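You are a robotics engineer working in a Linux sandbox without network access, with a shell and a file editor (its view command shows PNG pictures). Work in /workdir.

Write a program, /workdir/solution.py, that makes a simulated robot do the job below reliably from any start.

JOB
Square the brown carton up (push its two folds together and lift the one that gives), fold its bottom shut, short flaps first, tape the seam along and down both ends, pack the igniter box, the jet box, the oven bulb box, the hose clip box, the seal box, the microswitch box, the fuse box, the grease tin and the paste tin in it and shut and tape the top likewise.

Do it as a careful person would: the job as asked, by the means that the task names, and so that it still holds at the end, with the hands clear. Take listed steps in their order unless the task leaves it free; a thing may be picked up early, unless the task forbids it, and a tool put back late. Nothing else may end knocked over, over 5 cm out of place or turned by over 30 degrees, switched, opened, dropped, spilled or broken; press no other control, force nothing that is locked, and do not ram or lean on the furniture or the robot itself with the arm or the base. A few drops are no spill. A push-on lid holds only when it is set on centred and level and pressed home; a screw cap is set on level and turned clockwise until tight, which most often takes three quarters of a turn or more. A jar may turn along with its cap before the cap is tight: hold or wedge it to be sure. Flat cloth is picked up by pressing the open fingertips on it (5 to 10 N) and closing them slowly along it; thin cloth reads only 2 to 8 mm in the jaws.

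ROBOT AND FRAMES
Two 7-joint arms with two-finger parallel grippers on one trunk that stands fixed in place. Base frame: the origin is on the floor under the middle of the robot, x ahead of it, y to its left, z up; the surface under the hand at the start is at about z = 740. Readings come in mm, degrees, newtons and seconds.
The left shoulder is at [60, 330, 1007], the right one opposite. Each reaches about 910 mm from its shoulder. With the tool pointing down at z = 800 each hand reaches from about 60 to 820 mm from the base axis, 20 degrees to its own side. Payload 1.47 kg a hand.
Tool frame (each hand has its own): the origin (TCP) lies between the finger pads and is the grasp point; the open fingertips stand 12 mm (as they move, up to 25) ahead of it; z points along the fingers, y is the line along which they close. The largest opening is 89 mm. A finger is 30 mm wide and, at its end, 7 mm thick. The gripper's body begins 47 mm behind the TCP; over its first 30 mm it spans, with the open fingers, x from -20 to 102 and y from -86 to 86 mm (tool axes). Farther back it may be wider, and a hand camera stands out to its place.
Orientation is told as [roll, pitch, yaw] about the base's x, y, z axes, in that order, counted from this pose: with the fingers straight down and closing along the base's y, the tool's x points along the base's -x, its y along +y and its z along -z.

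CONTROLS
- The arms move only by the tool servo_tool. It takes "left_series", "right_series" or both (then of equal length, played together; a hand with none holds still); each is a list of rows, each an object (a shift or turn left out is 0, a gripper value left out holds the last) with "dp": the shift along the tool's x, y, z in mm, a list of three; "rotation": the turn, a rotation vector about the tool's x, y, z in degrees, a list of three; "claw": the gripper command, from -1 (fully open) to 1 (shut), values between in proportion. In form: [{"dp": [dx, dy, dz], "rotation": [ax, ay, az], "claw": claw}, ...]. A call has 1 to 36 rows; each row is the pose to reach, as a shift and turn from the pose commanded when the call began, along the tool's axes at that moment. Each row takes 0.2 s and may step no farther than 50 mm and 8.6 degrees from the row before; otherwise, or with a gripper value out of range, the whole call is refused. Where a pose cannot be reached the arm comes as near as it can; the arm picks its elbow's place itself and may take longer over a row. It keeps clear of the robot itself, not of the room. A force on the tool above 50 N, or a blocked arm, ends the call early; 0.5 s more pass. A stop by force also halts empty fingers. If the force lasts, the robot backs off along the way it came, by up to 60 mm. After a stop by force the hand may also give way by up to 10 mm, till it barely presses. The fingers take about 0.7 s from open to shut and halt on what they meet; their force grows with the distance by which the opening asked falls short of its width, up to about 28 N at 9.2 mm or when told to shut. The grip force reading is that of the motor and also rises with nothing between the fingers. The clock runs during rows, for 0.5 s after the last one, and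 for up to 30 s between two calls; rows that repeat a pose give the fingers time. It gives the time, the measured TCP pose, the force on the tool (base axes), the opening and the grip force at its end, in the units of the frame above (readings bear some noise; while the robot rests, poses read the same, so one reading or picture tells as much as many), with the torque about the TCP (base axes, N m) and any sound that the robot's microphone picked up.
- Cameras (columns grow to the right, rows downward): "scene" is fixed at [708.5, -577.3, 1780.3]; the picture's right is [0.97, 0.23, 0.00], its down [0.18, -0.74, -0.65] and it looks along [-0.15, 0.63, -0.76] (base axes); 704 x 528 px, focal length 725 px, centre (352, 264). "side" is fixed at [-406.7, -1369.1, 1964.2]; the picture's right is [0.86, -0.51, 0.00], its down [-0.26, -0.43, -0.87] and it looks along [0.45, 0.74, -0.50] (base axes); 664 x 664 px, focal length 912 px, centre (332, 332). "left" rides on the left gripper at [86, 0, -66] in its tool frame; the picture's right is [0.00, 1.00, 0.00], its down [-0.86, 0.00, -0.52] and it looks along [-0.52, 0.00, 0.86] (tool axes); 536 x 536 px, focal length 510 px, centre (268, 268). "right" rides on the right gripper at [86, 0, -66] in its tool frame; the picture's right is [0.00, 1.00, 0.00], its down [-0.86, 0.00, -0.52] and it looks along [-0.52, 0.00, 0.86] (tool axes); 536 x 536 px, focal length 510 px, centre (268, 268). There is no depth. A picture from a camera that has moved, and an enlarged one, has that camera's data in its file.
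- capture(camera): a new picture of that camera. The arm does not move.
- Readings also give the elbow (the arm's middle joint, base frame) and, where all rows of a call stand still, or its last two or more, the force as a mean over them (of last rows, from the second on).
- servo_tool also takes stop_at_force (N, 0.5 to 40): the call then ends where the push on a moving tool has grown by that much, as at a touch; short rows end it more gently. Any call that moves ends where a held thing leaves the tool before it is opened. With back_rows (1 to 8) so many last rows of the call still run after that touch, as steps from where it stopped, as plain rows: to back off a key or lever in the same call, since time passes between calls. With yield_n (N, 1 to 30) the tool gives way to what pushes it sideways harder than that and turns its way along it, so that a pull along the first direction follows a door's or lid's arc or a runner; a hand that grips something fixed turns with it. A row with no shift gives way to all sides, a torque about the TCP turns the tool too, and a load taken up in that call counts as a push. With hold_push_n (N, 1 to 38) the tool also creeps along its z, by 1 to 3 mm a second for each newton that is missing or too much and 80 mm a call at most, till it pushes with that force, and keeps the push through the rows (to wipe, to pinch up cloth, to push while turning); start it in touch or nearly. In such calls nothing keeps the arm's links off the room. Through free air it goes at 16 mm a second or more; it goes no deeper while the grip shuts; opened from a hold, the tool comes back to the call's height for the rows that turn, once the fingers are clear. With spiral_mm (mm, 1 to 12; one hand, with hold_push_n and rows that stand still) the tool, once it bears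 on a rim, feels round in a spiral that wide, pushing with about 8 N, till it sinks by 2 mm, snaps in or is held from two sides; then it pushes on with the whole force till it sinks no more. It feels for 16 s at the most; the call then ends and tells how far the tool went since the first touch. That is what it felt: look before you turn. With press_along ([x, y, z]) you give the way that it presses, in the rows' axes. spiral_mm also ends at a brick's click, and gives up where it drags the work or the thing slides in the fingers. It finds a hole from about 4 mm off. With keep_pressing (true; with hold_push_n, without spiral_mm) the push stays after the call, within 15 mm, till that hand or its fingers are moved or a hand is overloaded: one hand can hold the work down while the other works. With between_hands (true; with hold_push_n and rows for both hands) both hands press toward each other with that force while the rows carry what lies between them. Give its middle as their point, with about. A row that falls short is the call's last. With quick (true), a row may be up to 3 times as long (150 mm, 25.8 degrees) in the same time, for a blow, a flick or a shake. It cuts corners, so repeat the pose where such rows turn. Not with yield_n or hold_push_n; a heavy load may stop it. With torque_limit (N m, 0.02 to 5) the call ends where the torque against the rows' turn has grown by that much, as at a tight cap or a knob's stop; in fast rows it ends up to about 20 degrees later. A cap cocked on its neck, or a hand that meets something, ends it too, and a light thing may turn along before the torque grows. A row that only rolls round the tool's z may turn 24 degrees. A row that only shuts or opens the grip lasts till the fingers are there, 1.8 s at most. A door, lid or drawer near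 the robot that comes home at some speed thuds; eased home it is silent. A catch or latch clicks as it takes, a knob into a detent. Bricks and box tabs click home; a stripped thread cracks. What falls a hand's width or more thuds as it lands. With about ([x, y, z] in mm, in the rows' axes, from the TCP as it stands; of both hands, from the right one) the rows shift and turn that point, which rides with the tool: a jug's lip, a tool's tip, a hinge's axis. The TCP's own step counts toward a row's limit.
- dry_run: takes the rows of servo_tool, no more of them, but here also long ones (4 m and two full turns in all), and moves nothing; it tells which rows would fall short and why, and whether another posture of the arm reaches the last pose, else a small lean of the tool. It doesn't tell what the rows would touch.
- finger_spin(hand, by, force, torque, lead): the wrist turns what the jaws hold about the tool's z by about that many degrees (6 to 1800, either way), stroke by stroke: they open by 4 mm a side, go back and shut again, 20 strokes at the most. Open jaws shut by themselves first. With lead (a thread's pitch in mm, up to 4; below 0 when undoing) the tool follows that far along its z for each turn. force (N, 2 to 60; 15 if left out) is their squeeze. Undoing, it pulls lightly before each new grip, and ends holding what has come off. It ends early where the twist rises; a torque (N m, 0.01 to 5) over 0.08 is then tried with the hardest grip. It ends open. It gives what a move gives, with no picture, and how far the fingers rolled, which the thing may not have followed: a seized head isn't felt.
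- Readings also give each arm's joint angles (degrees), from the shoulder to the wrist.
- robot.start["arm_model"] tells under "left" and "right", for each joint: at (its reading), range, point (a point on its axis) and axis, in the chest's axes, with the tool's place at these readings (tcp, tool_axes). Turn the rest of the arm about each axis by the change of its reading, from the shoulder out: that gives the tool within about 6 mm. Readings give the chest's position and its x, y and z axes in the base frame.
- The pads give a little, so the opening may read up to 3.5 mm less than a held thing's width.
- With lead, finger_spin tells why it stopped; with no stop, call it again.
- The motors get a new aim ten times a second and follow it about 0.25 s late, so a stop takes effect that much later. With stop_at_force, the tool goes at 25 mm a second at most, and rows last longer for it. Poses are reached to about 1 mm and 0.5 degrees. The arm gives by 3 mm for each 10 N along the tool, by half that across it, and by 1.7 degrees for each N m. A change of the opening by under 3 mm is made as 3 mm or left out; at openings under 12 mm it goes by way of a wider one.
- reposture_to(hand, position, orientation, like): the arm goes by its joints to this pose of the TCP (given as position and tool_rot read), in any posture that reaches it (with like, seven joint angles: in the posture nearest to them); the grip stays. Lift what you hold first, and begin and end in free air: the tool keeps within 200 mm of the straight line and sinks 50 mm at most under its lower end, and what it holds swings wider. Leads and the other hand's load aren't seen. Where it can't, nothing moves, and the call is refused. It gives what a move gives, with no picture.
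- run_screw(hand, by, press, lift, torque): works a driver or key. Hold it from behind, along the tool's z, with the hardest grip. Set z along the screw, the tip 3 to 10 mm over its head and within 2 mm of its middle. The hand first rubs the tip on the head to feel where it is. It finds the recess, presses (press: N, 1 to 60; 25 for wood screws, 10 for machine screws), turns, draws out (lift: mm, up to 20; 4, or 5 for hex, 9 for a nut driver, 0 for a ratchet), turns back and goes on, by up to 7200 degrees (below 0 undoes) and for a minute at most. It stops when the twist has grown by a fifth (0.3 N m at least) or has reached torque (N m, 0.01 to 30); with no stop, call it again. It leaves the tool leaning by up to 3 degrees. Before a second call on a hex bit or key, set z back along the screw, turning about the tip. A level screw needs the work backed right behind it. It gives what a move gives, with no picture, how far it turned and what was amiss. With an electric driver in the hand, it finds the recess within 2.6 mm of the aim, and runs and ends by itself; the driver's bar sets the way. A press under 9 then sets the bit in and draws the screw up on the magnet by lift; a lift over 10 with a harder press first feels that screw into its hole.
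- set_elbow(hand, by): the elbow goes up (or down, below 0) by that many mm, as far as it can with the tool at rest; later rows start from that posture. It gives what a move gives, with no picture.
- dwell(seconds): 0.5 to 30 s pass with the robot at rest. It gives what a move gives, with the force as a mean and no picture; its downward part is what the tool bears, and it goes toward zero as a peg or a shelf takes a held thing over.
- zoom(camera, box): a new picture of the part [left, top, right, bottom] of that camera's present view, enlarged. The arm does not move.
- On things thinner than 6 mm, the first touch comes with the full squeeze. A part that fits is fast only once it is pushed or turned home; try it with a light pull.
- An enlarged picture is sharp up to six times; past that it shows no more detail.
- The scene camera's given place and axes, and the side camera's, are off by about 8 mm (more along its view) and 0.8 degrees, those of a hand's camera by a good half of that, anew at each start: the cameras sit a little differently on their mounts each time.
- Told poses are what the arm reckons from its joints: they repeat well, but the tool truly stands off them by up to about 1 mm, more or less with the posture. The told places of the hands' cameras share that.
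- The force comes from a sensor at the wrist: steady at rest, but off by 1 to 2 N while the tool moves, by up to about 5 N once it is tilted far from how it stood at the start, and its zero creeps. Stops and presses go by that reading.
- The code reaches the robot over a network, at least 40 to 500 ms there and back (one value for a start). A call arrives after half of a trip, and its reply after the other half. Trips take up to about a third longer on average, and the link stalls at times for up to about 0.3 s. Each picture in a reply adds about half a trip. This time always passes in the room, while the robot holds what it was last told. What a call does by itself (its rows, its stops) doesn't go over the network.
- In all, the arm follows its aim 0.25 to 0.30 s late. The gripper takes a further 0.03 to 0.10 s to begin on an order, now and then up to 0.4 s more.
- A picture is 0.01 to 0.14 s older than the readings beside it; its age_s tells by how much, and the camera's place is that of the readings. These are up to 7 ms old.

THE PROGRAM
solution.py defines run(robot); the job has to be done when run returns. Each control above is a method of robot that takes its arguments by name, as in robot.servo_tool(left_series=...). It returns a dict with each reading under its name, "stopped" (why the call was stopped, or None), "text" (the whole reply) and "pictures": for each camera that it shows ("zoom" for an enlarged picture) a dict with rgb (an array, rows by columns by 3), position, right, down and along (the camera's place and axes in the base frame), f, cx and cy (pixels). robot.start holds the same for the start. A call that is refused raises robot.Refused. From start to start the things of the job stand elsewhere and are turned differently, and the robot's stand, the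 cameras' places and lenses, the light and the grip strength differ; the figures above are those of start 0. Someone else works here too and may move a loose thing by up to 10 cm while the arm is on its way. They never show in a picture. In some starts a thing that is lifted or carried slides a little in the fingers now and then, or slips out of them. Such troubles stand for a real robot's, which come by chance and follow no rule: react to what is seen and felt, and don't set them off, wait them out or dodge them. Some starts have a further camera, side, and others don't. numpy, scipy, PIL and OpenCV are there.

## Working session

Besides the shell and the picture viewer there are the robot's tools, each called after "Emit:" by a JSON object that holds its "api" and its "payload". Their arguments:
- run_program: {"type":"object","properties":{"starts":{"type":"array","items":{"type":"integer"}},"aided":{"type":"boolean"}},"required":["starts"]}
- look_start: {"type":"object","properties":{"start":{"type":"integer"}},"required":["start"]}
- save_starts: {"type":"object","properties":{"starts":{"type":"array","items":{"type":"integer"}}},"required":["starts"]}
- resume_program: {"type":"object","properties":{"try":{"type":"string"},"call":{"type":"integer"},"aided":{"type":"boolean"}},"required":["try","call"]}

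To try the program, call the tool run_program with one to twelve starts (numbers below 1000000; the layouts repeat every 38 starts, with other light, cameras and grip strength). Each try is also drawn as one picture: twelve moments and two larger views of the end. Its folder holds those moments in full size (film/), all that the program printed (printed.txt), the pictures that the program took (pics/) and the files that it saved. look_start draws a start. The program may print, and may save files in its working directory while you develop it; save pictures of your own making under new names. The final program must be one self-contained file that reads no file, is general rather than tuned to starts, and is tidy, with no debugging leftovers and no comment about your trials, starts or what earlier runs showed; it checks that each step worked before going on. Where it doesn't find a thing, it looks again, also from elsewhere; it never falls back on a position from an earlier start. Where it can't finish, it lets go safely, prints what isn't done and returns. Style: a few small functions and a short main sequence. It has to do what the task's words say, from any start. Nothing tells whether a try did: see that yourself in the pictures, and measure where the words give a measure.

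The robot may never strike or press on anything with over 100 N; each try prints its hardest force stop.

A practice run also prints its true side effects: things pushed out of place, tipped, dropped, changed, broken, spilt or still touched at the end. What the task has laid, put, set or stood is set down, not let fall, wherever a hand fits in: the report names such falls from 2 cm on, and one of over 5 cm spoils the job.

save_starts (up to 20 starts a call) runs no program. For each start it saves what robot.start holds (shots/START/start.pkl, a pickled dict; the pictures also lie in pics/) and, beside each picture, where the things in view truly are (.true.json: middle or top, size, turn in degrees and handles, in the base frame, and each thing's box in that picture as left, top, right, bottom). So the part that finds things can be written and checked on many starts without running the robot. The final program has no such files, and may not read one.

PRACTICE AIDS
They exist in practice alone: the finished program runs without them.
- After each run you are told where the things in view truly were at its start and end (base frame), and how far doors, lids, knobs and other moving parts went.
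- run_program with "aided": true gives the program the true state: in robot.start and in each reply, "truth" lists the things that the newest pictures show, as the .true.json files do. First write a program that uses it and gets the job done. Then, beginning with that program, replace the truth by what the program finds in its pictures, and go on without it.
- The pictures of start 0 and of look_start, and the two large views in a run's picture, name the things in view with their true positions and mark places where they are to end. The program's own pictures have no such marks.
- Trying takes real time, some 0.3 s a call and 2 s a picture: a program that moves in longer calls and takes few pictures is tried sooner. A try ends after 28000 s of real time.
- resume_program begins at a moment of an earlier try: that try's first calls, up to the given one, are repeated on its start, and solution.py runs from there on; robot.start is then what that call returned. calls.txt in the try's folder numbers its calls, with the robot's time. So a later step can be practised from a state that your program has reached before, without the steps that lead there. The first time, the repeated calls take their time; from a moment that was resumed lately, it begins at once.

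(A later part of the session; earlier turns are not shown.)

View /workdir/v/a.png

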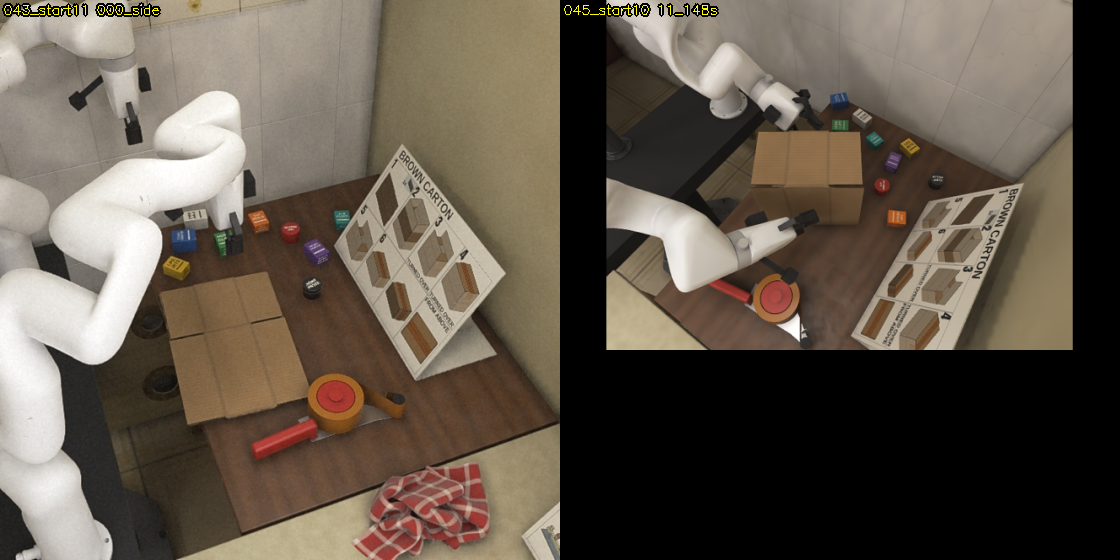

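```bash
cd /workdir && wc -l src/p*.py src/m4.py src/dbg.py && cat b.sh && cat src/p1.py
```

```text
  361 src/p1.py
  238 src/p2.py
  187 src/p3.py
  182 src/p4.py
  301 src/p5.py
   32 src/p6.py
   21 src/m4.py
   58 src/dbg.py
 1380 total
#!/bin/bash
# b.sh [run dir, stage [end]] : dev build (resume from that run's saved state)
cd /workdir/src
python3 - "$@" > st.py <<'P'
import sys,os
a=sys.argv[1:]
print('RESUME =', open(f'../runs/{a[0]}/state{a[1]}.pkl','rb').read() if a else None)
print('STAGE, END, JOINTS, CHEAT =', (int(a[1]) if a else 0, int(a[2]) if len(a)>2 else int(os.environ.get('END',99)), os.environ.get('JOINTS'), bool(os.environ.get('CHEAT'))))
P
cat p1.py p2.py p3.py p4.py p5.py p6.py dbg.py model.py m4.py st.py > ../solution.py; python3 -m py_compile ../solution.py
"""Square a flat carton up, shut and tape its bottom, pack nine things in it, shut and tape its top."""
import collections
import functools
import itertools

import cv2
import numpy as np
from scipy.ndimage import gaussian_filter1d, map_coordinates
from scipy.optimize import least_squares
from scipy.spatial.transform import Rotation as Rot

X, Y, Z = np.eye(3)
TABLE = 740.0
CLEAR = TABLE + 305                     # a hand this high passes over everything
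DOWN = np.diag([-1.0, 1.0, -1.0])       # the tool's axes at roll = pitch = yaw = 0
HANDS = ("left", "right")
SHOULDER = {"left": np.array([60.0, 330, 1007]), "right": np.array([60.0, -330, 1007])}
WRIST, WRIST_OFFSET = 247.0, 76.0       # from the TCP back to the wrist, and from there aside to the forearm
REACH = 632.0                           # from the shoulder to the forearm's end, with the elbow still bent


class Trouble(Exception):
    """A step did not work."""


class Slipped(Trouble):
    """What a hand carried has left it."""


# ---------------------------------------------------------------- geometry

def vec(*values):
    return np.array(values, float)


def unit(v):
    return np.asarray(v, float) / np.linalg.norm(v)


def cos(degrees):
    return np.cos(np.radians(degrees))


def sin(degrees):
    return np.sin(np.radians(degrees))


def turned(axis, degrees):
    return Rot.from_rotvec(unit(axis) * degrees, degrees=True).as_matrix()


def heading(degrees):
    return vec(cos(degrees), sin(degrees), 0)


def bearing(v):
    return np.degrees(np.arctan2(v[1], v[0]))


def wrap(angle, period=360):
    return (angle + period / 2) % period - period / 2


def axes(z, x):
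    """Tool axes with the fingers along z and the camera on the side x."""
    z = unit(z)
    x = unit(x - z * (x @ z))
    return np.c_[x, np.cross(z, x), z]


def leaning(inward, tilt, down=-Z):
    """Tool axes with the fingers tilted toward inward and the camera on the outer side."""
    return axes(down * cos(tilt) + inward * sin(tilt), -inward)


def tip(width):
    """How far the fingertips stand ahead of the TCP at an opening."""
    return np.interp(width, [0, 30, 44, 58, 75, 89], [24.5, 24.3, 23, 21, 17, 12])


def placed(point, rotation, local):
    """The pose that brings a point of the tool to a point of the room."""
    return point - rotation @ local, rotation


def shifted(pose, by):
    return pose[0] + by, pose[1]


def apart(one, other):
    """How far two poses differ, in mm plus five for each degree."""
    return np.linalg.norm(one[0] - other[0]) + 5 * np.degrees(Rot.from_matrix(one[1].T @ other[1]).magnitude())


def stretch(hand, pose):
    """How far the arm has to stretch for a pose."""
    arm = pose[0] - WRIST * pose[1][:, 2] - SHOULDER[hand]
    return np.hypot(arm @ pose[1][:, 2], np.linalg.norm(np.cross(arm, pose[1][:, 2])) - WRIST_OFFSET)


def eased(hand, pose, pivot=tip(0) * Z):
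    """The pose, tilted about a point of the tool toward the shoulder as far as the arm's reach needs."""
    point = pose[0] + pose[1] @ pivot
    axis = np.cross(pose[1] @ (pivot + WRIST * Z), point - SHOULDER[hand])
    for tilt in range(60):
        tilted = placed(point, turned(axis, tilt) @ pose[1], pivot)
        if stretch(hand, tilted) < REACH:
            break
    return tilted


def above(poses, height=CLEAR):
    return {hand: eased(hand, (vec(*p[:2], max(height, p[2])), r)) for hand, (p, r) in poses.items()}


def swing_twist(hand, pose):
    """A pose as position, swing away from straight down and twist of the wrist from its middle."""
    position, rotation = pose
    axis = np.cross(-Z, rotation[:, 2])
    swing = axis / max(np.linalg.norm(axis), 1e-9) * np.arccos(np.clip(-rotation[2, 2], -1, 1))
    camera = bearing(Rot.from_rotvec(-swing).apply(rotation[:, 0]))
    outward = bearing(position - WRIST * rotation[:, 2] - SHOULDER[hand])
    return np.r_[position, np.degrees(swing), outward + wrap(camera - outward)], outward


def straight(hand, start, goal, seventh=0):
    """Both ends of a straight move, with the twist counted so that the last joint (now at seventh) stays in range."""
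    (a, outward), (b, _) = swing_twist(hand, start), swing_twist(hand, goal)
    twist = seventh * (1 if hand == "left" else -1)
    if min(abs(twist), abs(a[6] - outward)) > 130:
        a[6] = outward + twist + wrap(a[6] - outward - twist)
    if apart((0, start[1]), (0, goal[1])) < 80:
        b[6] = a[6] + wrap(b[6] - a[6])
    return a, b


def route(start, goals, step, turn, seventh=None):
    """Lists of poses, by hand, that lead straight through the goals at step mm and turn degrees a row."""
    paths = {hand: [] for hand in goals[0]}
    for goal in goals:
        ends = {hand: straight(hand, start[hand], goal[hand], seventh[hand] if seventh else 0) for hand in paths}
        count = max(max(np.linalg.norm((b - a)[:3]) / step, (np.linalg.norm((b - a)[3:6]) + abs(b[6] - a[6])) / turn)
                    for a, b in ends.values())
        for hand, (a, b) in ends.items():
            paths[hand] += [(v[:3], Rot.from_rotvec(v[3:6], degrees=True).as_matrix() @ turned(Z, v[6] + 180) @ DOWN)
                            for v in np.linspace(a, b, int(count) + 2)[1:]]
        start, seventh = goal, None
    return paths


# ---------------------------------------------------------------- motion

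class Arm:
    """An arm's kinematics, to foresee the postures through which its controller will take it."""

    def __init__(self, hand, model, chest):
        self.hand, self.side = hand, 1 if hand == "left" else -1
        self.at, self.limits, self.axes = (np.array(model[key]) for key in ("at", "range", "axis"))
        self.points = np.array([*model["point"], model["tcp"]]) + chest
        self.tool = Rot.from_matrix(np.array(model["tool_axes"]).T).as_matrix()

    def chain(self, joints):
        """A point on each joint's axis and last the TCP, the joints' axes, and the tool's axes."""
        frames = [np.eye(3)]
        for turn in Rot.from_rotvec(self.axes * (joints - self.at)[:, None], degrees=True).as_matrix():
            frames.append(frames[-1] @ turn)
        links = np.einsum("kij,kj->ki", frames[1:], np.diff(self.points, axis=0))
        return (np.cumsum([self.points[0], *links], axis=0), np.einsum("kij,kj->ki", frames[1:], self.axes),
                frames[-1] @ self.tool)

    def reach(self, joints, pose, rounds=6):
        """The joint angles that the least motion leads to, and by how many mm they miss the pose."""
        for _ in range(rounds):
            points, shafts, tool = self.chain(joints)
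            error = np.r_[(pose[0] - points[7]) / 300, Rot.from_matrix(pose[1] @ tool.T).as_rotvec()]
            if np.linalg.norm(error) < 0.002:
                break
            rates = np.c_[np.cross(shafts, points[7] - points[:7]) / 300, shafts]
            change = np.degrees(rates @ np.linalg.solve(rates.T @ rates + 0.0003 * np.eye(6), error))
            joints = joints + change * min(1, 20 / abs(change).max())
        return joints, 300 * np.linalg.norm(error)

    def strain(self, joints, lowest=0):
        """Grows as a joint nears its stop, the elbow sinks or sticks out, or the TCP comes under lowest."""
        points = self.chain(joints)[0]
        out = points[3, 1] - 345 if self.hand == "left" else (-470 - points[3, 1]) / 2
        margin = np.minimum(joints - self.limits[:, 0], self.limits[:, 1] - joints).min()
        return max(0, 4 * (12 - margin), out, (1120 - points[3, 2]) / 2, 3 * (lowest - points[7, 2]))

    def way(self, now, goal):
        """Postures that lead from now to goal in short steps. A wrist that turns over is held straight meanwhile."""
        stages = [now, goal]
        if abs(now[4] - goal[4]) > 100:
            stages[1:1] = [np.r_[joints[:5], 10, joints[6]] for joints in stages]
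        return [joints for first, last in zip(stages, stages[1:])
                for joints in np.linspace(first, last, int(abs(last - first)[:6].max() / 55) + 2)[1:]]

    def posture(self, now, path):
        """The posture at the path's first pose from which the arm follows the rest with the least strain."""
        twisted, outward = swing_twist(self.hand, path[0])
        lowest, best = min(self.chain(now)[0][7, 2], path[0][0][2]) - 25, (np.inf, now)
        for (fifth, sixth), inward in itertools.product([(0, 60), (0, -30), (110, 40), (-110, 40)], [0, 25, -25, 50, -50]):
            seed = vec(inward - self.side * outward, 20, -inward, 100, fifth, sixth,
                       wrap(self.side * (twisted[6] - outward) - fifth))
            first, miss = self.reach(seed, path[0], 30)
            cost = max(5 * (miss - 1), *(self.strain(joints, lowest) for joints in self.way(now, first)),
                       self.strain((now + first) / 2, lowest * (abs(now[4] - first[4]) <= 100)))
            joints, bonus = first, (abs(first[2]) + abs(first[4])) / 20
            for pose in path[1:]:
                if cost + bonus > best[0]:
                    break
                before, (joints, miss) = joints, self.reach(joints, pose)
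                cost = max(cost, 5 * (miss - 1), self.strain(joints), (abs(joints - before).max() - 20) / 2)
            best = min(best, (cost + bonus, first), key=lambda pair: pair[0])
            if best[0] < 4:
                break
        if best[0] > 25: say("strain", self.hand, round(best[0]), best[1].round())  #D
        return best[1]


class Bot:
    """Keeps track of both hands' commanded poses and moves them in the base frame."""

    def __init__(self, robot):
        self.robot, self.heard, self.width, self.carrying = robot, "", {}, None
        self.last = robot.start
        if "arm_model" not in self.last: import pickle; self.last = dict(robot.dwell(seconds=0.5), arm_model=pickle.loads(MODEL))  #D
        self.arms = {hand: Arm(hand, self.last["arm_model"][hand], self.last["chest position"]) for hand in HANDS}
        self.aim = {hand: self.pose(hand) for hand in HANDS}
        self.mounts = {hand: calibrate(robot.start["pictures"][hand], self.pose(hand)) for hand in HANDS} if not RESUME else {}

    def pose(self, hand):
        rotation = Rot.from_euler("xyz", self.last[hand + "_tool_rot"], degrees=True).as_matrix()
        return vec(*self.last[hand + "_position"]), rotation @ DOWN

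    def joints(self, hand):
        return vec(*self.last[hand + "_joint angles"])

    def force(self, hand):
        return vec(*self.last[hand + "_wrist_force"])

    def opening(self, hand):
        return self.last[hand + "_grip_width"]

    def note(self, reply):
        self.last = reply
        if "heard" in reply["text"] and set(reply["text"].split("heard:")[1].split("\n")[0].replace(",", " ").split()) - {"rip"}: log(self, "SOUND")  #D
        self.heard += " ".join(line for line in reply["text"].splitlines() if "heard" in line)

    def wait(self, seconds):
        self.note(self.robot.dwell(seconds=seconds))

    def look(self, hand):
        reply = self.robot.capture(camera=hand)
        keep(self, hand, reply)  #D
        return View(reply["pictures"][hand], self.mounts[hand])

    def rows(self, hand, path):
        position, rotation = self.aim[hand]
        claw = {"claw": float(np.clip(1 - self.width[hand] / 44.5, -1, 1))} if hand in self.width else {}
        return [dict(dp=(rotation.T @ (p - position)).tolist(),
                     rotation=Rot.from_matrix(rotation.T @ r).as_rotvec(degrees=True).tolist(), **claw)
                for p, r in path]

    def play(self, paths, **options):
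        """Plays equally long lists of poses. Returns at a touch that was asked for; other stops raise Trouble."""
        first, count = 0, len(next(iter(paths.values())))
        while first < count:
            part = {hand: path[first:first + 36] for hand, path in paths.items()}
            before = self.last, dict(self.aim)  #D
            resting = {hand: self.pose(hand) for hand in HANDS if hand not in part}
            self.note(self.robot.servo_tool(**{hand + "_series": self.rows(hand, part[hand]) for hand in part}, **options))
            stopped = self.last["stopped"]
            record(self, before, part)  #D
            if (stopped and "as was asked" not in stopped) or "of reach" in self.last["text"]: log(self, "STOP")  #D
            for hand in resting if stopped else ():     # a stop also takes the push out of a resting hand
                paths, self.aim[hand] = {**paths, hand: [self.aim[hand]] * count}, resting[hand]
            for hand, path in part.items():
                miss = np.linalg.norm(self.pose(hand)[0] - path[-1][0]) * (hand + " hand out of reach" in self.last["text"])
                self.aim[hand] = self.pose(hand) if stopped or miss > 3 else path[-1]
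                stopped = stopped or (miss > 9 and f"the {hand} hand could not reach its goal")
            if not stopped:
                first += 36
            elif "as was asked" in stopped:
                return
            else:
                self.stop(stopped)
                first += int(np.argmin([sum(apart(self.aim[hand], part[hand][row]) for hand in part)
                                        for row in range(min(36, count - first))]))

    def stop(self, reason):
        """Raises what a stop means. It means nothing if empty fingers merely left what they had pressed on."""
        if "left the tool" not in reason:
            raise Trouble(reason)
        if self.carrying and self.last[self.carrying + "_grasp_force"] < 3 or f"{self.carrying} hand" in reason:
            self.carrying = None
            raise Slipped(reason)

    def move(self, *goals, step=40, turn=7, widths=None, **options):
        """Goes straight through the goals, each a dict of poses by hand, at step mm and turn degrees a row."""
        self.width.update(widths or {})
        self.play(route(self.aim, goals, step, turn, {hand: self.joints(hand)[6] for hand in HANDS}), **options)

    def approach(self, *goals, newtons=8, **options):
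        """A move on which nothing should be in the way."""
        self.move(*goals, step=5, stop_at_force=newtons, **options)
        if self.last["stopped"]:
            raise Trouble("something was in the hand's way")

    def grip(self, hand, width):
        self.width[hand] = width
        self.play({hand: [self.aim[hand]] * 3})

    def lift(self, *hands, height=CLEAR):
        self.move(above({hand: self.aim[hand] for hand in hands}, height), step=25)

    def press(self, hand, toward, newtons, unloaded, give):
        """Moves the hand along toward till it pushes that hard; returns how far it went. give is in mm a newton."""
        total = 0.0
        for _ in range(6):
            missing = newtons + (self.force(hand) - unloaded) @ toward
            if abs(missing) < 0.1 * newtons:
                return total
            total += give * missing
            self.move({hand: shifted(self.aim[hand], give * missing * toward)}, step=3)
            if hand == "right": log(self, f"  press {total:.1f}")  #D
        if abs(newtons + (self.force(hand) - unloaded) @ toward) > 0.4 * newtons:
            raise Trouble(f"the {hand} hand did not meet the carton")
        return total

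    def fly(self, goal, *later, widths=None):
        """Goes by the joints from one high pose to another, into a posture that suits the later goals too."""
        for hand, path in route(goal, (goal, *later), 40, 7).items():
            arm, now = self.arms[hand], self.joints(hand)
            for joints in arm.way(now, arm.posture(now, path)):
                points, _, tool = arm.chain(joints)
                self.reposture(hand, (points[7], tool), joints)
        self.move(goal, widths=widths)

    def reposture(self, hand, pose, joints):
        orientation = Rot.from_matrix(pose[1] @ DOWN).as_euler("xyz", degrees=True)
        try:
            self.note(self.robot.reposture_to(hand=hand, position=pose[0].tolist(), orientation=orientation.tolist(),
                                              like=joints.tolist()))
        except self.robot.Refused as refusal:
            say("refused", hand, joints.round(), self.joints(hand), refusal)  #D
            return
        self.aim[hand] = pose
        if self.last["stopped"]:
            self.aim = {hand: self.pose(hand) for hand in HANDS}
            self.stop(self.last["stopped"])

    def back_off(self):
        """Draws both hands back along their fingers and lifts them."""
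        self.move({hand: shifted(pose, -40 * pose[1][:, 2]) for hand, pose in self.aim.items() if pose[0][2] < CLEAR} or self.aim, step=10)
        self.lift(*HANDS)

    def park(self, *hands):
        """Lifts the hands and takes them aside."""
        self.lift(*hands)
        self.fly({hand: (vec(450, 300 if hand == "left" else -330, CLEAR + 40), axes(-Z, X)) for hand in hands})
```

```bash
cd /workdir && cat src/p3.py
```

```text
# ---------------------------------------------------------------- the carton

class Carton:
    """The carton in some form and place. In its frame a runs toward the robot and c across to the right."""

    def __init__(self, place, form):
        self.place, self.form = place, form
        self.a, self.c = heading(place[2]), heading(place[2] + 90)
        self.top = BOTTOM_UP if form.lower == OPEN else UPRIGHT
        self.middle = HALF_LONG if form.stand == "on end" else self.top - HIGH / 2 - CARD / 2

    def at(self, a, c, height):
        return put(vec(a, c, height), self.place)

    def with_flaps(self, upper):
        return Carton(self.place, self.form._replace(upper=upper))


def find_carton(bot, *guesses):
    """Which of the guessed cartons is there, and where exactly."""
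    for twist, distance in ((100, 450), (40, 500), (-70, 520), (100, 600)):
        view = watch(bot, "left", guesses[0].at(0, 0, guesses[0].middle + 30), distance, twist)
        matches = [view.find(carton_shape(guess.form), TAN, guess.place, 120, 24) for guess in guesses]
        for match, guess in zip(matches, guesses): judge("carton", match, guess.form)  #D
        best = int(np.argmax([match.score for match in matches]))
        if CHEAT: return cheat(bot, guesses[0], matches[0])  #D
        if matches[best].score > SURE["carton"]:
            return Carton(matches[best].place, guesses[best].form)
    raise Trouble("the carton was not found in the form that it should have")


def work(bot, box, goal, step, *details):
    """Does a step that should make the carton into goal; looks whether it did, and tries again if not."""
    for _ in range(3):
        try:
            step(bot, box, goal, *details)
        except Trouble as trouble:
            print(f"{step.__name__}: {trouble}")
            log(bot, f"TROUBLE {trouble}")  #D
            bot.back_off()
        bot.park("right")
        box = find_carton(bot, goal, box)
        if box.form == goal.form:
            return box
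    raise Trouble("the carton did not take the form that it should have")


def square_up(bot, flat, _):
    """Pushes the folds together till the carton opens, bends it past square and stands it on a short wall."""
    across, corner = flat.c, vec(-15, 0, tip(36) - 6)

    def folds(left, right, left_tilt=0, right_tilt=0):
        return dict(left=placed(left, leaning(across, left_tilt), corner),
                    right=placed(right, leaning(-across, right_tilt), corner))

    def level(gap, height):
        return folds(flat.at(0, -gap / 2, height), flat.at(0, gap / 2, height))

    def bent(foot, long_slope, short_slope, left_tilt, right_tilt, back=0):
        left = flat.at(0, foot - LONG * cos(long_slope), 5 + LONG * sin(long_slope))
        right = flat.at(0, foot + WIDE * cos(short_slope), 5 + WIDE * sin(short_slope))
        squeeze = 3 * unit(right - left) - back * across
        return folds(left + squeeze, right - squeeze, left_tilt, right_tilt)

    bot.fly(above(level(320, 0), TABLE + 250), level(382, 8), bent(-60, 75, 53, 10, 30), bent(-60, 90, 18, 20, 32),
            widths=dict(left=36, right=36))
    bot.move(level(320, 70))
    bot.move(level(320, 24), level(382, 24), step=6)        # outward first: that makes room for the fingers
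    bot.approach(level(382, 8))
    log(bot, "at folds")  #D
    bot.move(level(353, 8), level(353, 85), level(305, 108), step=6)
    log(bot, "popped")  #D
    bot.move(bent(0, 35, 55, 0, 0), bent(-30, 55, 60, 10, 15), bent(-60, 75, 53, 10, 30), step=10)
    bot.wait(8)
    log(bot, "bent")  #D
    bot.move(bent(-60, 90, 38, 10, 32), bent(-60, 90, 18, 20, 32, 8), step=10)
    log(bot, "stood")  #D
    bot.move(dict(left=shifted(bot.aim["left"], -30 * across), right=shifted(bot.aim["right"], 50 * across)), step=15)
    bot.lift(*HANDS)


def clasp(point, across, roll, gap):
    """Both hands' poses with the fingertips on the long walls, rolled about the line between them."""
    down, corner = turned(across, roll) @ -Z, vec(-15, 0, tip(72))
    return {hand: placed(point - (HALF_WIDE + gap) * inward, leaning(inward, 31, down), corner)
            for hand, inward in (("left", across), ("right", -across))}


def tumble(bot, start, end, a, up, least):
    """Lifts the carton between the hands, rolls it a quarter turn away from the robot and sets it down.

    a and up tell where the hands take it, from the middle of its walls; they begin rolled by least or more."""
    first, last = start.at(a, 0, start.middle + up), end.at(-up, 0, end.middle + a)
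    top = [vec(*point[:2], TABLE + 210) for point in (first, last)]
    roll = next((roll for roll in range(least, 75, 2) if all(
        stretch(hand, pose) < REACH for hand, pose in clasp(top[1], end.c, roll - 90, 30).items())), 75)
    beside, clear = clasp(first, start.c, roll, 30), clasp(last, end.c, roll - 90, 18)
    path = [clasp(top[0] + k * (top[1] - top[0]), unit(start.c + k * (end.c - start.c)), roll - 90 * k, -6)
            for k in np.linspace(0, 1, 19)]
    bot.fly(above(beside), beside, *path, clear, above(clear), widths=dict(left=72, right=72))
    bot.approach(beside)
    bot.move(clasp(first, start.c, roll, -6), step=5)
    log(bot, f"clasped {roll}")  #D
    bot.move(*path, clasp(last + 15 * Z, end.c, roll - 90, -6), step=15)
    log(bot, "rolled")  #D
    bot.move(clasp(last, end.c, roll - 90, -6), step=4)
    log(bot, "down")  #D
    bot.move(clear, step=6)
    bot.lift(*HANDS)


def shift(bot, start, end):
    """Takes the carton between the hands and sets it down a little aside."""
    def both(box, gap, up=0):
        return clasp(box.at(0, 0, box.middle + 15 + up), box.c, 15, gap)

    bot.fly(above(both(start, 30)), both(start, 30), both(end, 18), widths=dict(left=72, right=72))
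    bot.approach(both(start, 30))
    bot.move(both(start, -6), both(start, -6, 6), both(end, -6, 6), step=5, turn=3)
    log(bot, "shifted")  #D
    bot.move(both(end, -6), both(end, 18), step=5)
    bot.lift(*HANDS)


def fold_short_flaps(bot, box, _):
    """Folds both short flaps in at once, and so far past level that they spring back to level."""
    top, hinge, reach, past = box.top, LONG / 2 + CARD / 2, 50, 62

    def both(a, height):
        return {hand: eased(hand, placed(box.at(end * a, 0, top - 4 + height), axes(-Z, -box.a if end < 0 else box.a), tip(0) * Z))
                for hand, end in (("left", 1), ("right", -1))}

    arc = [both(hinge + 17 - reach * sin(angle), reach * cos(angle)) for angle in (-15, 0, 20, 40, 60)]
    deep = both(hinge - 15 - reach * cos(past), -reach * sin(past))
    bot.fly(above(arc[0], TABLE + top + 125), arc[0], deep, widths=dict(left=0, right=0))
    bot.approach(arc[0])
    bot.move(*arc[1:], both(70, 0), both(70, -30), deep, step=6)
    bot.wait(6)
    log(bot, "short")  #D
    bot.move(both(70, -30), both(70, 30), both(110, 100), step=10)
    bot.lift(*HANDS)
    log(bot, "short rest")  #D


def fold_long_flaps(bot, box, _):
    """Folds both long flaps shut; they spring half open again."""
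    top, start = box.top, box.form.upper[1] - 17

    def both(angle, away=0):
        poses = {}
        for hand, outward in (("left", -box.c), ("right", box.c)):
            flap, rotation = Z * cos(angle) - outward * sin(angle), leaning(-outward, 30)
            point = 50 * flap if angle > -30 else FLAP * flap + 20 * rotation[:, 2]     # a low flap rides on the shank
            point = box.at(0, 0, top - CARD / 2) + (HALF_WIDE - CARD / 2 + away) * outward + point
            poses[hand] = placed(point + 2 * (outward * cos(angle) + Z * sin(angle)), rotation, vec(-15, 0, tip(0)))
        return poses

    outside = both(start, 20 if start < -30 else 5)
    bot.fly(above(outside, TABLE + top + 125), outside, both(82), widths=dict(left=0, right=0))
    bot.approach(outside)
    bot.move(*map(both, np.linspace(start, 30, 6)), step=6)
    log(bot, "long 30")  #D
    bot.move(*map(both, (45, 60, 75, 82)), step=6)
    bot.wait(4)
    log(bot, "long")  #D
    bot.lift(*HANDS)
    log(bot, "long rest")  #D


def spread_long_flaps(bot, box, _):
    """Bends both long flaps outward, so that a hand fits into the carton."""
    def both(out, height):
        return {hand: eased(hand, placed(box.at(0, side * (WIDE / 2 + out), UPRIGHT + height),
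                                         leaning(-side * box.c, 15), tip(0) * Z))
                for hand, side in (("left", -1), ("right", 1))}

    bot.fly(above(both(-30, 110)), both(42, -14), widths=dict(left=0, right=0))
    bot.move(both(-30, 110))
    bot.approach(both(-30, 52))
    bot.move(both(-5, 50), both(15, 40), both(32, 22), both(42, 0), both(42, -14), step=6)
    bot.wait(5)
    log(bot, "spread")  #D
    bot.move(both(42, 0), both(30, 30), both(10, 100), step=10)
    bot.lift(*HANDS)
    log(bot, "spread rest")  #D
```

```bash
cd /workdir && cat src/p2.py src/p6.py src/m4.py
```

```text
# ---------------------------------------------------------------- the things of the job

# A colour is a list of ranges of hue, saturation and brightness.
TAN, ORANGE = [(24, 42, 0.3, 0.62, 0.4, 1)], [(14, 36, 0.6, 1, 0.42, 1)]
RED = [(-12, 13, 0.5, 1, 0.2, 1), (-12, 9, 0.28, 1, 0.55, 1)]
BLACK = [(-20, 340, 0, 0.33, 0, 0.25), (-20, 340, 0, 0.2, 0, 0.5)]

# Width, length and height, the slot in the carton as a and c, and the colour.
Item = collections.namedtuple("Item", "size slot colour")
ITEMS = {
    "igniter box": Item((40, 55, 36), (23, -46), [(200, 245, 0.22, 1, 0.1, 1)]),
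    "jet box": Item((36, 50, 28), (-48, 48), [(36, 66, 0.5, 1, 0.3, 1), (38, 66, 0.17, 1, 0.88, 1)]),
    "oven bulb box": Item((34, 56, 34), (25, 48), [(-20, 340, 0, 0.3, 0.45, 1)]),
    "hose clip box": Item((42, 52, 32), (30, 2), [(75, 143, 0.18, 1, 0.1, 1)]),
    "seal box": Item((38, 48, 26), (-52, -46), [(14, 30, 0.6, 1, 0.42, 1)]),
    "microswitch box": Item((36, 54, 30), (-45, 2), [(250, 335, 0.18, 1, 0.1, 1)]),
    "fuse box": Item((36, 46, 24), (10, -47), [(143, 198, 0.22, 1, 0.1, 1)]),
    "grease tin": Item((44, 44, 32), (-7, -1), RED),
    "paste tin": Item((44, 44, 32), (10, 47), BLACK),
}

LONG, WIDE, HIGH, FLAP, CARD = 220.0, 150.0, 101.0, 75.0, 3.6   # between the creases; the card's thickness
HALF_LONG, HALF_WIDE = LONG / 2 + CARD, WIDE / 2 + CARD         # outside
BOTTOM_UP, UPRIGHT = FLAP + HIGH + 2.8, HIGH + CARD             # height of the shut face over the table

# A form of the carton: which way it stands, and the angles of the short and long flaps above and below.
Form = collections.namedtuple("Form", "stand upper lower")
OPEN, SPREAD, HALF_SHUT, SHUT = (0, 0), (0, -61), (90, 50), (90, 90)
FLAT = Form("flat", OPEN, OPEN)

# Points of the tape gun as it lies: x from the handle to the roller, z up, origin in its middle.
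GUN_HEIGHT = 29.0
ROLLER, ROLLER_RADIUS = vec(141.5, -50.5, 0), 12.0
BLADE, HANDLE = vec(130, -24, 0), vec(-56, -18.5, 3)


# A shape is a list of upright prisms, each an array of its base's and its top's corners, standing on z = 0.

def slab(corner, u, v, w):
    base = corner + np.array([0 * u, u, u + v, v])
    return np.array([base, base + w])


def drum(centre, radius, height):
    base = centre + radius * np.array([heading(angle) for angle in range(0, 360, 15)])
    return np.array([base, base + height * Z])


def gun_shape():
    return [drum(vec(34.5, 9.5, 5), 54.5, 48), drum(vec(34.5, 9.5, 53), 37, 1), drum(ROLLER + 5 * Z, ROLLER_RADIUS, 48),
            slab(vec(-154, -29.5, GUN_HEIGHT - 15), 120 * X, 22 * Y, 30 * Z)]


def carton_shape(form):
    """The carton with its seam along x, or, if it is flat or on end, with its upper flaps toward -x."""
    side = WIDE * heading(2 if form.stand == "flat" else 90)
    corners = np.array([0 * X, LONG * X, LONG * X + side, side]) - (LONG * X + side) / 2
    panels = []
    for k in range(4):
        run = corners[(k + 1) % 4] - corners[k]
        along, out = unit(run), np.cross(unit(run), Z)
        panels.append(slab(corners[k] - HIGH / 2 * Z, run, HIGH * Z, CARD * out))
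        for up, angles in ((Z, form.upper), (-Z, form.lower)):
            angle = angles[1 - k % 2]
            hinge = corners[k] + 3 * along + CARD / 2 * out + (HIGH / 2 - CARD * (k % 2)) * up
            thick = CARD * (out * cos(angle) + up * sin(angle))
            panels.append(slab(hinge - thick / 2, run - 6 * along, FLAP * (up * cos(angle) - out * sin(angle)), thick))
    panels = np.array(panels) @ {"flat": np.c_[Z, X, Y], "on end": np.c_[-Z, Y, X]}.get(form.stand, np.eye(3))
    return list(panels - panels[..., 2].min() * Z)


# ---------------------------------------------------------------- seeing

LENS, SIGHT = vec(86, 0, -66), unit(vec(-0.52, 0, 0.86))    # a hand's camera in its tool frame
FINGER_OUTLINE = [((14.7, 52.4, 0), (14.7, 52.4, 10)), ((14.8, 52, 11.5), (14.8, 47, 11.5)),
                  ((11.5, 44.5, 11.2), (-10.5, 44.5, 11.2)), ((-12.4, 43.7, 9), (-12.4, 43.7, -6))]
DEVCAL = False  #D
SURE = {"carton": 0.6, "tape gun": 0.8, "item": 0.95}       # scores from which a match is trusted
Match = collections.namedtuple("Match", "score place")      # a place is x, y and yaw


def put(points, place):
    return points @ turned(Z, place[2]).T + vec(place[0], place[1], TABLE)


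def outline(shape, eye, spacing):
    """Points on those edges of a shape that can be seen from eye, and the edges' directions."""
    edges = [(ring[k - 1], ring[k]) for prism in shape for ring in prism for k in range(len(ring))]
    edges += [pair for prism in shape if prism.shape[1] == 4 for pair in zip(*prism)]
    first, last = np.array(edges).transpose(1, 0, 2)
    lengths = np.linalg.norm(last - first, axis=1)
    marks = np.arange(spacing / 2, lengths.sum(), spacing)
    edge = np.searchsorted(lengths.cumsum(), marks)
    directions = ((last - first) / lengths[:, None])[edge]
    points = last[edge] - directions * (lengths.cumsum()[edge] - marks)[:, None]
    seen = np.ones(len(points), bool)
    for base, top in shape:
        rise, anchors = top[0] - base[0], np.r_[base, base[:1], top[:1]]
        normals = np.r_[np.cross(base - np.roll(base, 1, 0), rise), [rise, rise]]
        normals /= np.linalg.norm(normals, axis=1)[:, None] * np.sign(
            np.sum(normals * (anchors - (base + top).mean(0) / 2), axis=1))[:, None]
        outside, rate = points @ normals.T - np.sum(normals * anchors, axis=1) + 0.3, (eye - points) @ normals.T + 1e-9
        seen &= np.where(rate < 0, -outside / rate, 0).max(1).clip(0) >= np.where(rate > 0, -outside / rate, 1).min(1)
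    return points[seen], directions[seen]


class View:
    """A hand camera's picture. mount is how far the camera sits off its told place, in its own axes.

    Shapes are sought on the table, or on the plane through the pose ground."""

    def __init__(self, picture, mount, ground=(TABLE * Z, np.eye(3))):
        self.focus, self.centre = picture["f"], vec(picture["cx"], picture["cy"]) - 0.5
        self.frame = ground[1].T @ np.array([picture[key] for key in ("right", "down", "along")], float).T
        self.position = (vec(*picture["position"]) - ground[0]) @ ground[1] + TABLE * Z + self.frame @ mount
        self.rgb = cv2.GaussianBlur(np.float32(picture["rgb"]) / 255, (0, 0), 0.9)
        self.hsv = cv2.cvtColor(self.rgb, cv2.COLOR_RGB2HSV)
        self.hsv[..., 0] = (self.hsv[..., 0] + 20) % 360 - 20
        slopes = np.gradient(np.log(self.rgb + 0.1), axis=(1, 0))
        energy = [sum(((cos(angle) * slopes[0] + sin(angle) * slopes[1]) ** 2).transpose(2, 0, 1))
                  for angle in range(0, 180, 15)]
        self.edges = np.sqrt(np.float32(energy - 3 * np.roll(energy, 6, 0)).clip(0))   # by the direction across them
        self.raw = picture["rgb"]  #D

    def project(self, points):
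        local = (points - self.position) @ self.frame
        return self.centre + self.focus * local[..., :2] / local[..., 2:].clip(20)

    def coloured(self, colour):
        return np.float32(np.any([cv2.inRange(self.hsv, vec(*span[::2]), vec(*span[1::2])) for span in colour], 0))

    def sample(self, layers, layer, pixels, beyond):
        """The layers' values at pixels; beyond stands in for what lies off the picture."""
        column, row = np.moveaxis(pixels.round().astype(int), -1, 0)
        height, width = layers.shape[1:]
        inside = (column > 2) & (column < width - 3) & (row > 2) & (row < height - 3)
        return np.where(inside, layers[layer, row.clip(0, height - 1), column.clip(0, width - 1)], beyond)

    def trace(self, shape, place, spacing):
        """A placed shape's visible edge points, the direction across each in the picture, and its layer of edges."""
        points, directions = outline(shape, (self.position - put(0 * Z, place)) @ turned(Z, place[2]), spacing)
        run = self.project(put(points + directions, place)) - self.project(put(points, place))
        angles = np.degrees(np.arctan2(run[:, 0], -run[:, 1]))
        return points, np.c_[cos(angles), sin(angles)], (angles / 15).round().astype(int) % 12

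    def search(self, shape, colour, guess, reach, swing, blur):
        """Tries places within reach mm and swing degrees of guess, blur pixels apart; returns the best, spread out."""
        middles = np.concatenate([np.broadcast_to(prism.mean((0, 1)), prism.shape).reshape(-1, 3) for prism in shape])
        corners = np.concatenate([prism.reshape(-1, 3) for prism in shape])
        inner = np.r_[0.25 * corners + 0.75 * middles, 0.7 * corners + 0.3 * middles]
        outer = (corners - corners.mean(0)) * (1.7, 1.7, 1) + corners.mean(0)
        step = blur * np.linalg.norm(put(corners.mean(0), guess) - self.position) / self.focus
        radius = np.linalg.norm(corners[:, :2], axis=1).max()
        shifts = np.array([(x, y, 0) for x, y in itertools.product(*[ticks(reach, step)] * 2)])[:, None]
        marks = np.array([cv2.blur(cv2.dilate(edges / (edges + 0.04), np.ones((blur, blur))), (blur, blur)) for edges in self.edges])
        likeness = cv2.blur(self.coloured(colour), (blur, blur))[None]
        scores, yaws = [], guess[2] + ticks(swing, np.degrees(step / radius))
        for yaw in yaws:
            place = vec(*guess[:2], yaw)
            points, _, layer = self.trace(shape, place, radius / 10)
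            scores.append(sum(weight * self.sample(*maps, self.project(put(local, place) + shifts), 0.25).mean(1)
                              for weight, maps, local in ((1, (marks, layer), points), (0.5, (likeness, 0), inner),
                                                          (-0.3, (likeness, 0), outer))))
        best = []
        for index in np.argsort(-np.max(scores, 0))[:300]:
            place = vec(*guess[:2] + shifts[index, 0, :2], yaws[np.argmax(scores, 0)[index]])
            if len(best) < 3 and all(np.hypot(*(place - other.place)[:2]) > 2.5 * step for other in best):
                best.append(Match(np.max(scores, 0)[index], place))
        return best, step, np.degrees(step / radius)

    def snap(self, shape, place, span):
        """Pairs points of the shape's edges with the strongest edge within span pixels; tells how far off these lie."""
        radius = max(np.linalg.norm(prism[..., :2], axis=-1).max() for prism in shape)
        points, across, layer = self.trace(shape, place, radius / 25)
        offsets, pixels = np.arange(-span, span + 0.1, 0.25), self.project(put(points, place))
        probes = pixels[:, None] + offsets[:, None] * across[:, None]
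        strength = map_coordinates(self.edges, [layer[:, None] + 0 * offsets, probes[..., 1], probes[..., 0]], order=1)
        strength = gaussian_filter1d(strength, 3, axis=1, mode="nearest")
        peak = (strength * np.exp(-(offsets / span) ** 2 / 2))[:, 1:-1] * (np.diff(np.sign(np.diff(strength)), axis=1) < 0)
        found = peak.max(1) > 0.015
        return points[found], across[found], probes[found, peak[found].argmax(1) + 1]

    def find(self, shape, colour, guess, reach, swing):
        """The place near guess where the shape matches the picture best."""
        rough, step, turn = self.search(shape, colour, guess, reach, swing, 11)
        place = max((self.search(shape, colour, match.place, 1.3 * step, min(swing, max(1.3 * turn, 8)), 3)[0][0]
                     for match in rough), key=lambda match: match.score).place
        for span in (3, 2):
            points, across, pixels = self.snap(shape, place, span)

            def misses(change):
                offsets = np.sum((self.project(put(points, place + change)) - pixels) * across, axis=1)
                return np.r_[np.arctan(offsets), change / 20]
            place = place + least_squares(misses, np.zeros(3)).x
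        return Match(self.search(shape, colour, place, 0, 0, 3)[0][0].score, place)


def ticks(span, step):
    return np.linspace(-span, span, 2 * int(np.ceil(span / step)) + 1)


def watch(bot, hand, target, distance, twist):
    """A view of the target; twist is the side from which it is seen, counted from the far side."""
    rotation, focus = axes(-Z, heading(bearing(target - SHOULDER[hand]) + twist)), LENS + distance * SIGHT
    bot.fly({hand: eased(hand, placed(target, rotation, focus), focus)}, widths={hand: 89})
    return bot.look(hand)


def seek(bot, hand, name, shape, colour, guess, reach, swing, distance):
    """The place of a thing that is thought to be near guess; looks from several sides if need be."""
    side, middle = 1 if hand == "left" else -1, np.mean([prism.mean((0, 1)) for prism in shape], 0)
    for twist, farther in ((100, 0), (40, 60), (-70, 100), (100, 160)):
        view = watch(bot, hand, put(middle, guess), distance + farther, side * twist)
        match = view.find(shape, colour, guess, reach, swing)
        judge(name, match)  #D
        if match.score > SURE[name]:
            return match.place
    raise Trouble(f"the {name} was not found")


def calibrate(picture, pose):
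    """By how much a hand's camera sits off its told place, from where it sees the outline of its open fingers."""
    view = View(picture, np.zeros(3), pose)
    line = np.concatenate([np.linspace(first, last, 14)[1:-1] for first, last in FINGER_OUTLINE])
    points = np.array([line, line * (1, -1, 1)]) + TABLE * Z
    run = np.diff(view.project(points).reshape(2, -1, 12, 2), axis=2)[:, :, :1].repeat(12, 2).reshape(2, -1, 2)
    outward = run[..., ::-1] / np.linalg.norm(run, axis=2, keepdims=True) * [[(-1, 1)], [(1, -1)]]
    mount, brightness = np.zeros(3), np.log(view.hsv[..., 2] + 0.05)
    for reach, step in ((12, 1), (2.5, 0.4), (0.8, 0.1)):
        mounts = mount + np.array(list(itertools.product(ticks(reach, step), repeat=3)))
        pixels = view.project(points - (mounts @ view.frame.T)[:, None, None])
        outside, inside = (map_coordinates(brightness, (pixels + (1 + 3 * step) * way * outward).T[::-1], order=1, mode="nearest").T
                           for way in (1, -1))
        scores = np.tanh(outside - inside).mean((1, 2))
        mount = mounts[scores.argmax()]
    if DEVCAL: return mount, scores.max(), view, points, outward  #D
    return mount

# ---------------------------------------------------------------- the job

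def find_things(bot):
    """The flat carton, and the place of the tape gun."""
    bot.park("right")
    bot.lift("left")
    place = seek(bot, "left", "carton", carton_shape(FLAT), TAN, vec(550, 75, 180), 220, 60, 580)
    flat = find_carton(bot, Carton(place, FLAT))
    return flat, find_gun(bot, vec(flat.place[0], flat.place[1] - 280, 0))


def bench(flat, forward):
    """Where to work: on the ground that the flat carton leaves free, and in good reach of both hands."""
    near = min(flat.at(a, c, 0)[0] for a in (-126, 126) for c in (-185, 185))
    return vec(max(near + 80, np.clip(flat.place[0] + forward, 485, 540)), flat.place[1] - 45, 165)


def settle(bot, box, site):
    """Brings the carton to the site, if it stands too far from there for the tape gun's way."""
    if np.hypot(*(box.place - site)[:2]) < 20 and abs(box.place[2] - site[2]) < 6:
        return box
    return work(bot, box, Carton(site, box.form), shift)


def shut(bot, box, gun, side):
    yield f"fold the {side}'s short flaps"
    box = work(bot, box, box.with_flaps((89, box.form.upper[1])), fold_short_flaps)
    yield f"fold the {side}'s long flaps"
    box = work(bot, box, box.with_flaps(HALF_SHUT), fold_long_flaps)
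    yield f"tape the {side}"
    return work(bot, box, box.with_flaps(SHUT), tape, gun)

def run(robot):
    import pickle
    bot = Bot(robot)
    S = {}
    if RESUME: S = pickle.loads(RESUME); bot.mounts = S['mounts']; S['box'], S['flat'] = Carton(S['box'][0], Form(*S['box'][1])), Carton(S['flat'], FLAT)
    def find(): S['flat'], S['gun'] = find_things(bot); S['box'] = S['flat']; S['foot'] = find_board(robot.start['pictures']['scene'], S['flat'])
    def w(goal, step, *d): S['box'] = work(bot, S['box'], goal, step, *d)
    site = lambda f=30: bench(S['flat'], f)
    def taping(): S['box'] = settle(bot, S['box'], site(30 if S['box'].form.lower == OPEN else 90)); w(S['box'].with_flaps(SHUT), tape, S['gun'])
    shut = [lambda: w(S['box'].with_flaps((89, S['box'].form.upper[1])), fold_short_flaps), lambda: w(S['box'].with_flaps(HALF_SHUT), fold_long_flaps), taping]
    def packing(): pack(bot, S['box'], S['flat'], S['foot']); S['box'] = find_carton(bot, S['box'])
    steps = [find, lambda: w(Carton(S['box'].place, Form('on end', OPEN, OPEN)), square_up), lambda: w(Carton(site(), Form('up', OPEN, OPEN)), tumble, 0, 20, 45), *shut,
             lambda: w(Carton(site() - 34 * heading(165), Form('on end', SHUT, OPEN)), tumble, 0, 2, 45), lambda: w(Carton(site(-20), Form('up', OPEN, SHUT)), tumble, 26, 20, 57),
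             lambda: w(S['box'].with_flaps(SPREAD), spread_long_flaps), packing, *shut]
    for k, step in enumerate(steps):
        if STAGE <= k <= END:
            say('== stage', k, 'at', bot.last['time_s'])
            if k: pickle.dump(dict(mounts=bot.mounts, box=(S['box'].place, tuple(S['box'].form)), flat=S['flat'].place, gun=S['gun'], foot=S['foot']), open(f'state{k}.pkl', 'wb'))
            step()
    bot.park(*HANDS)
```

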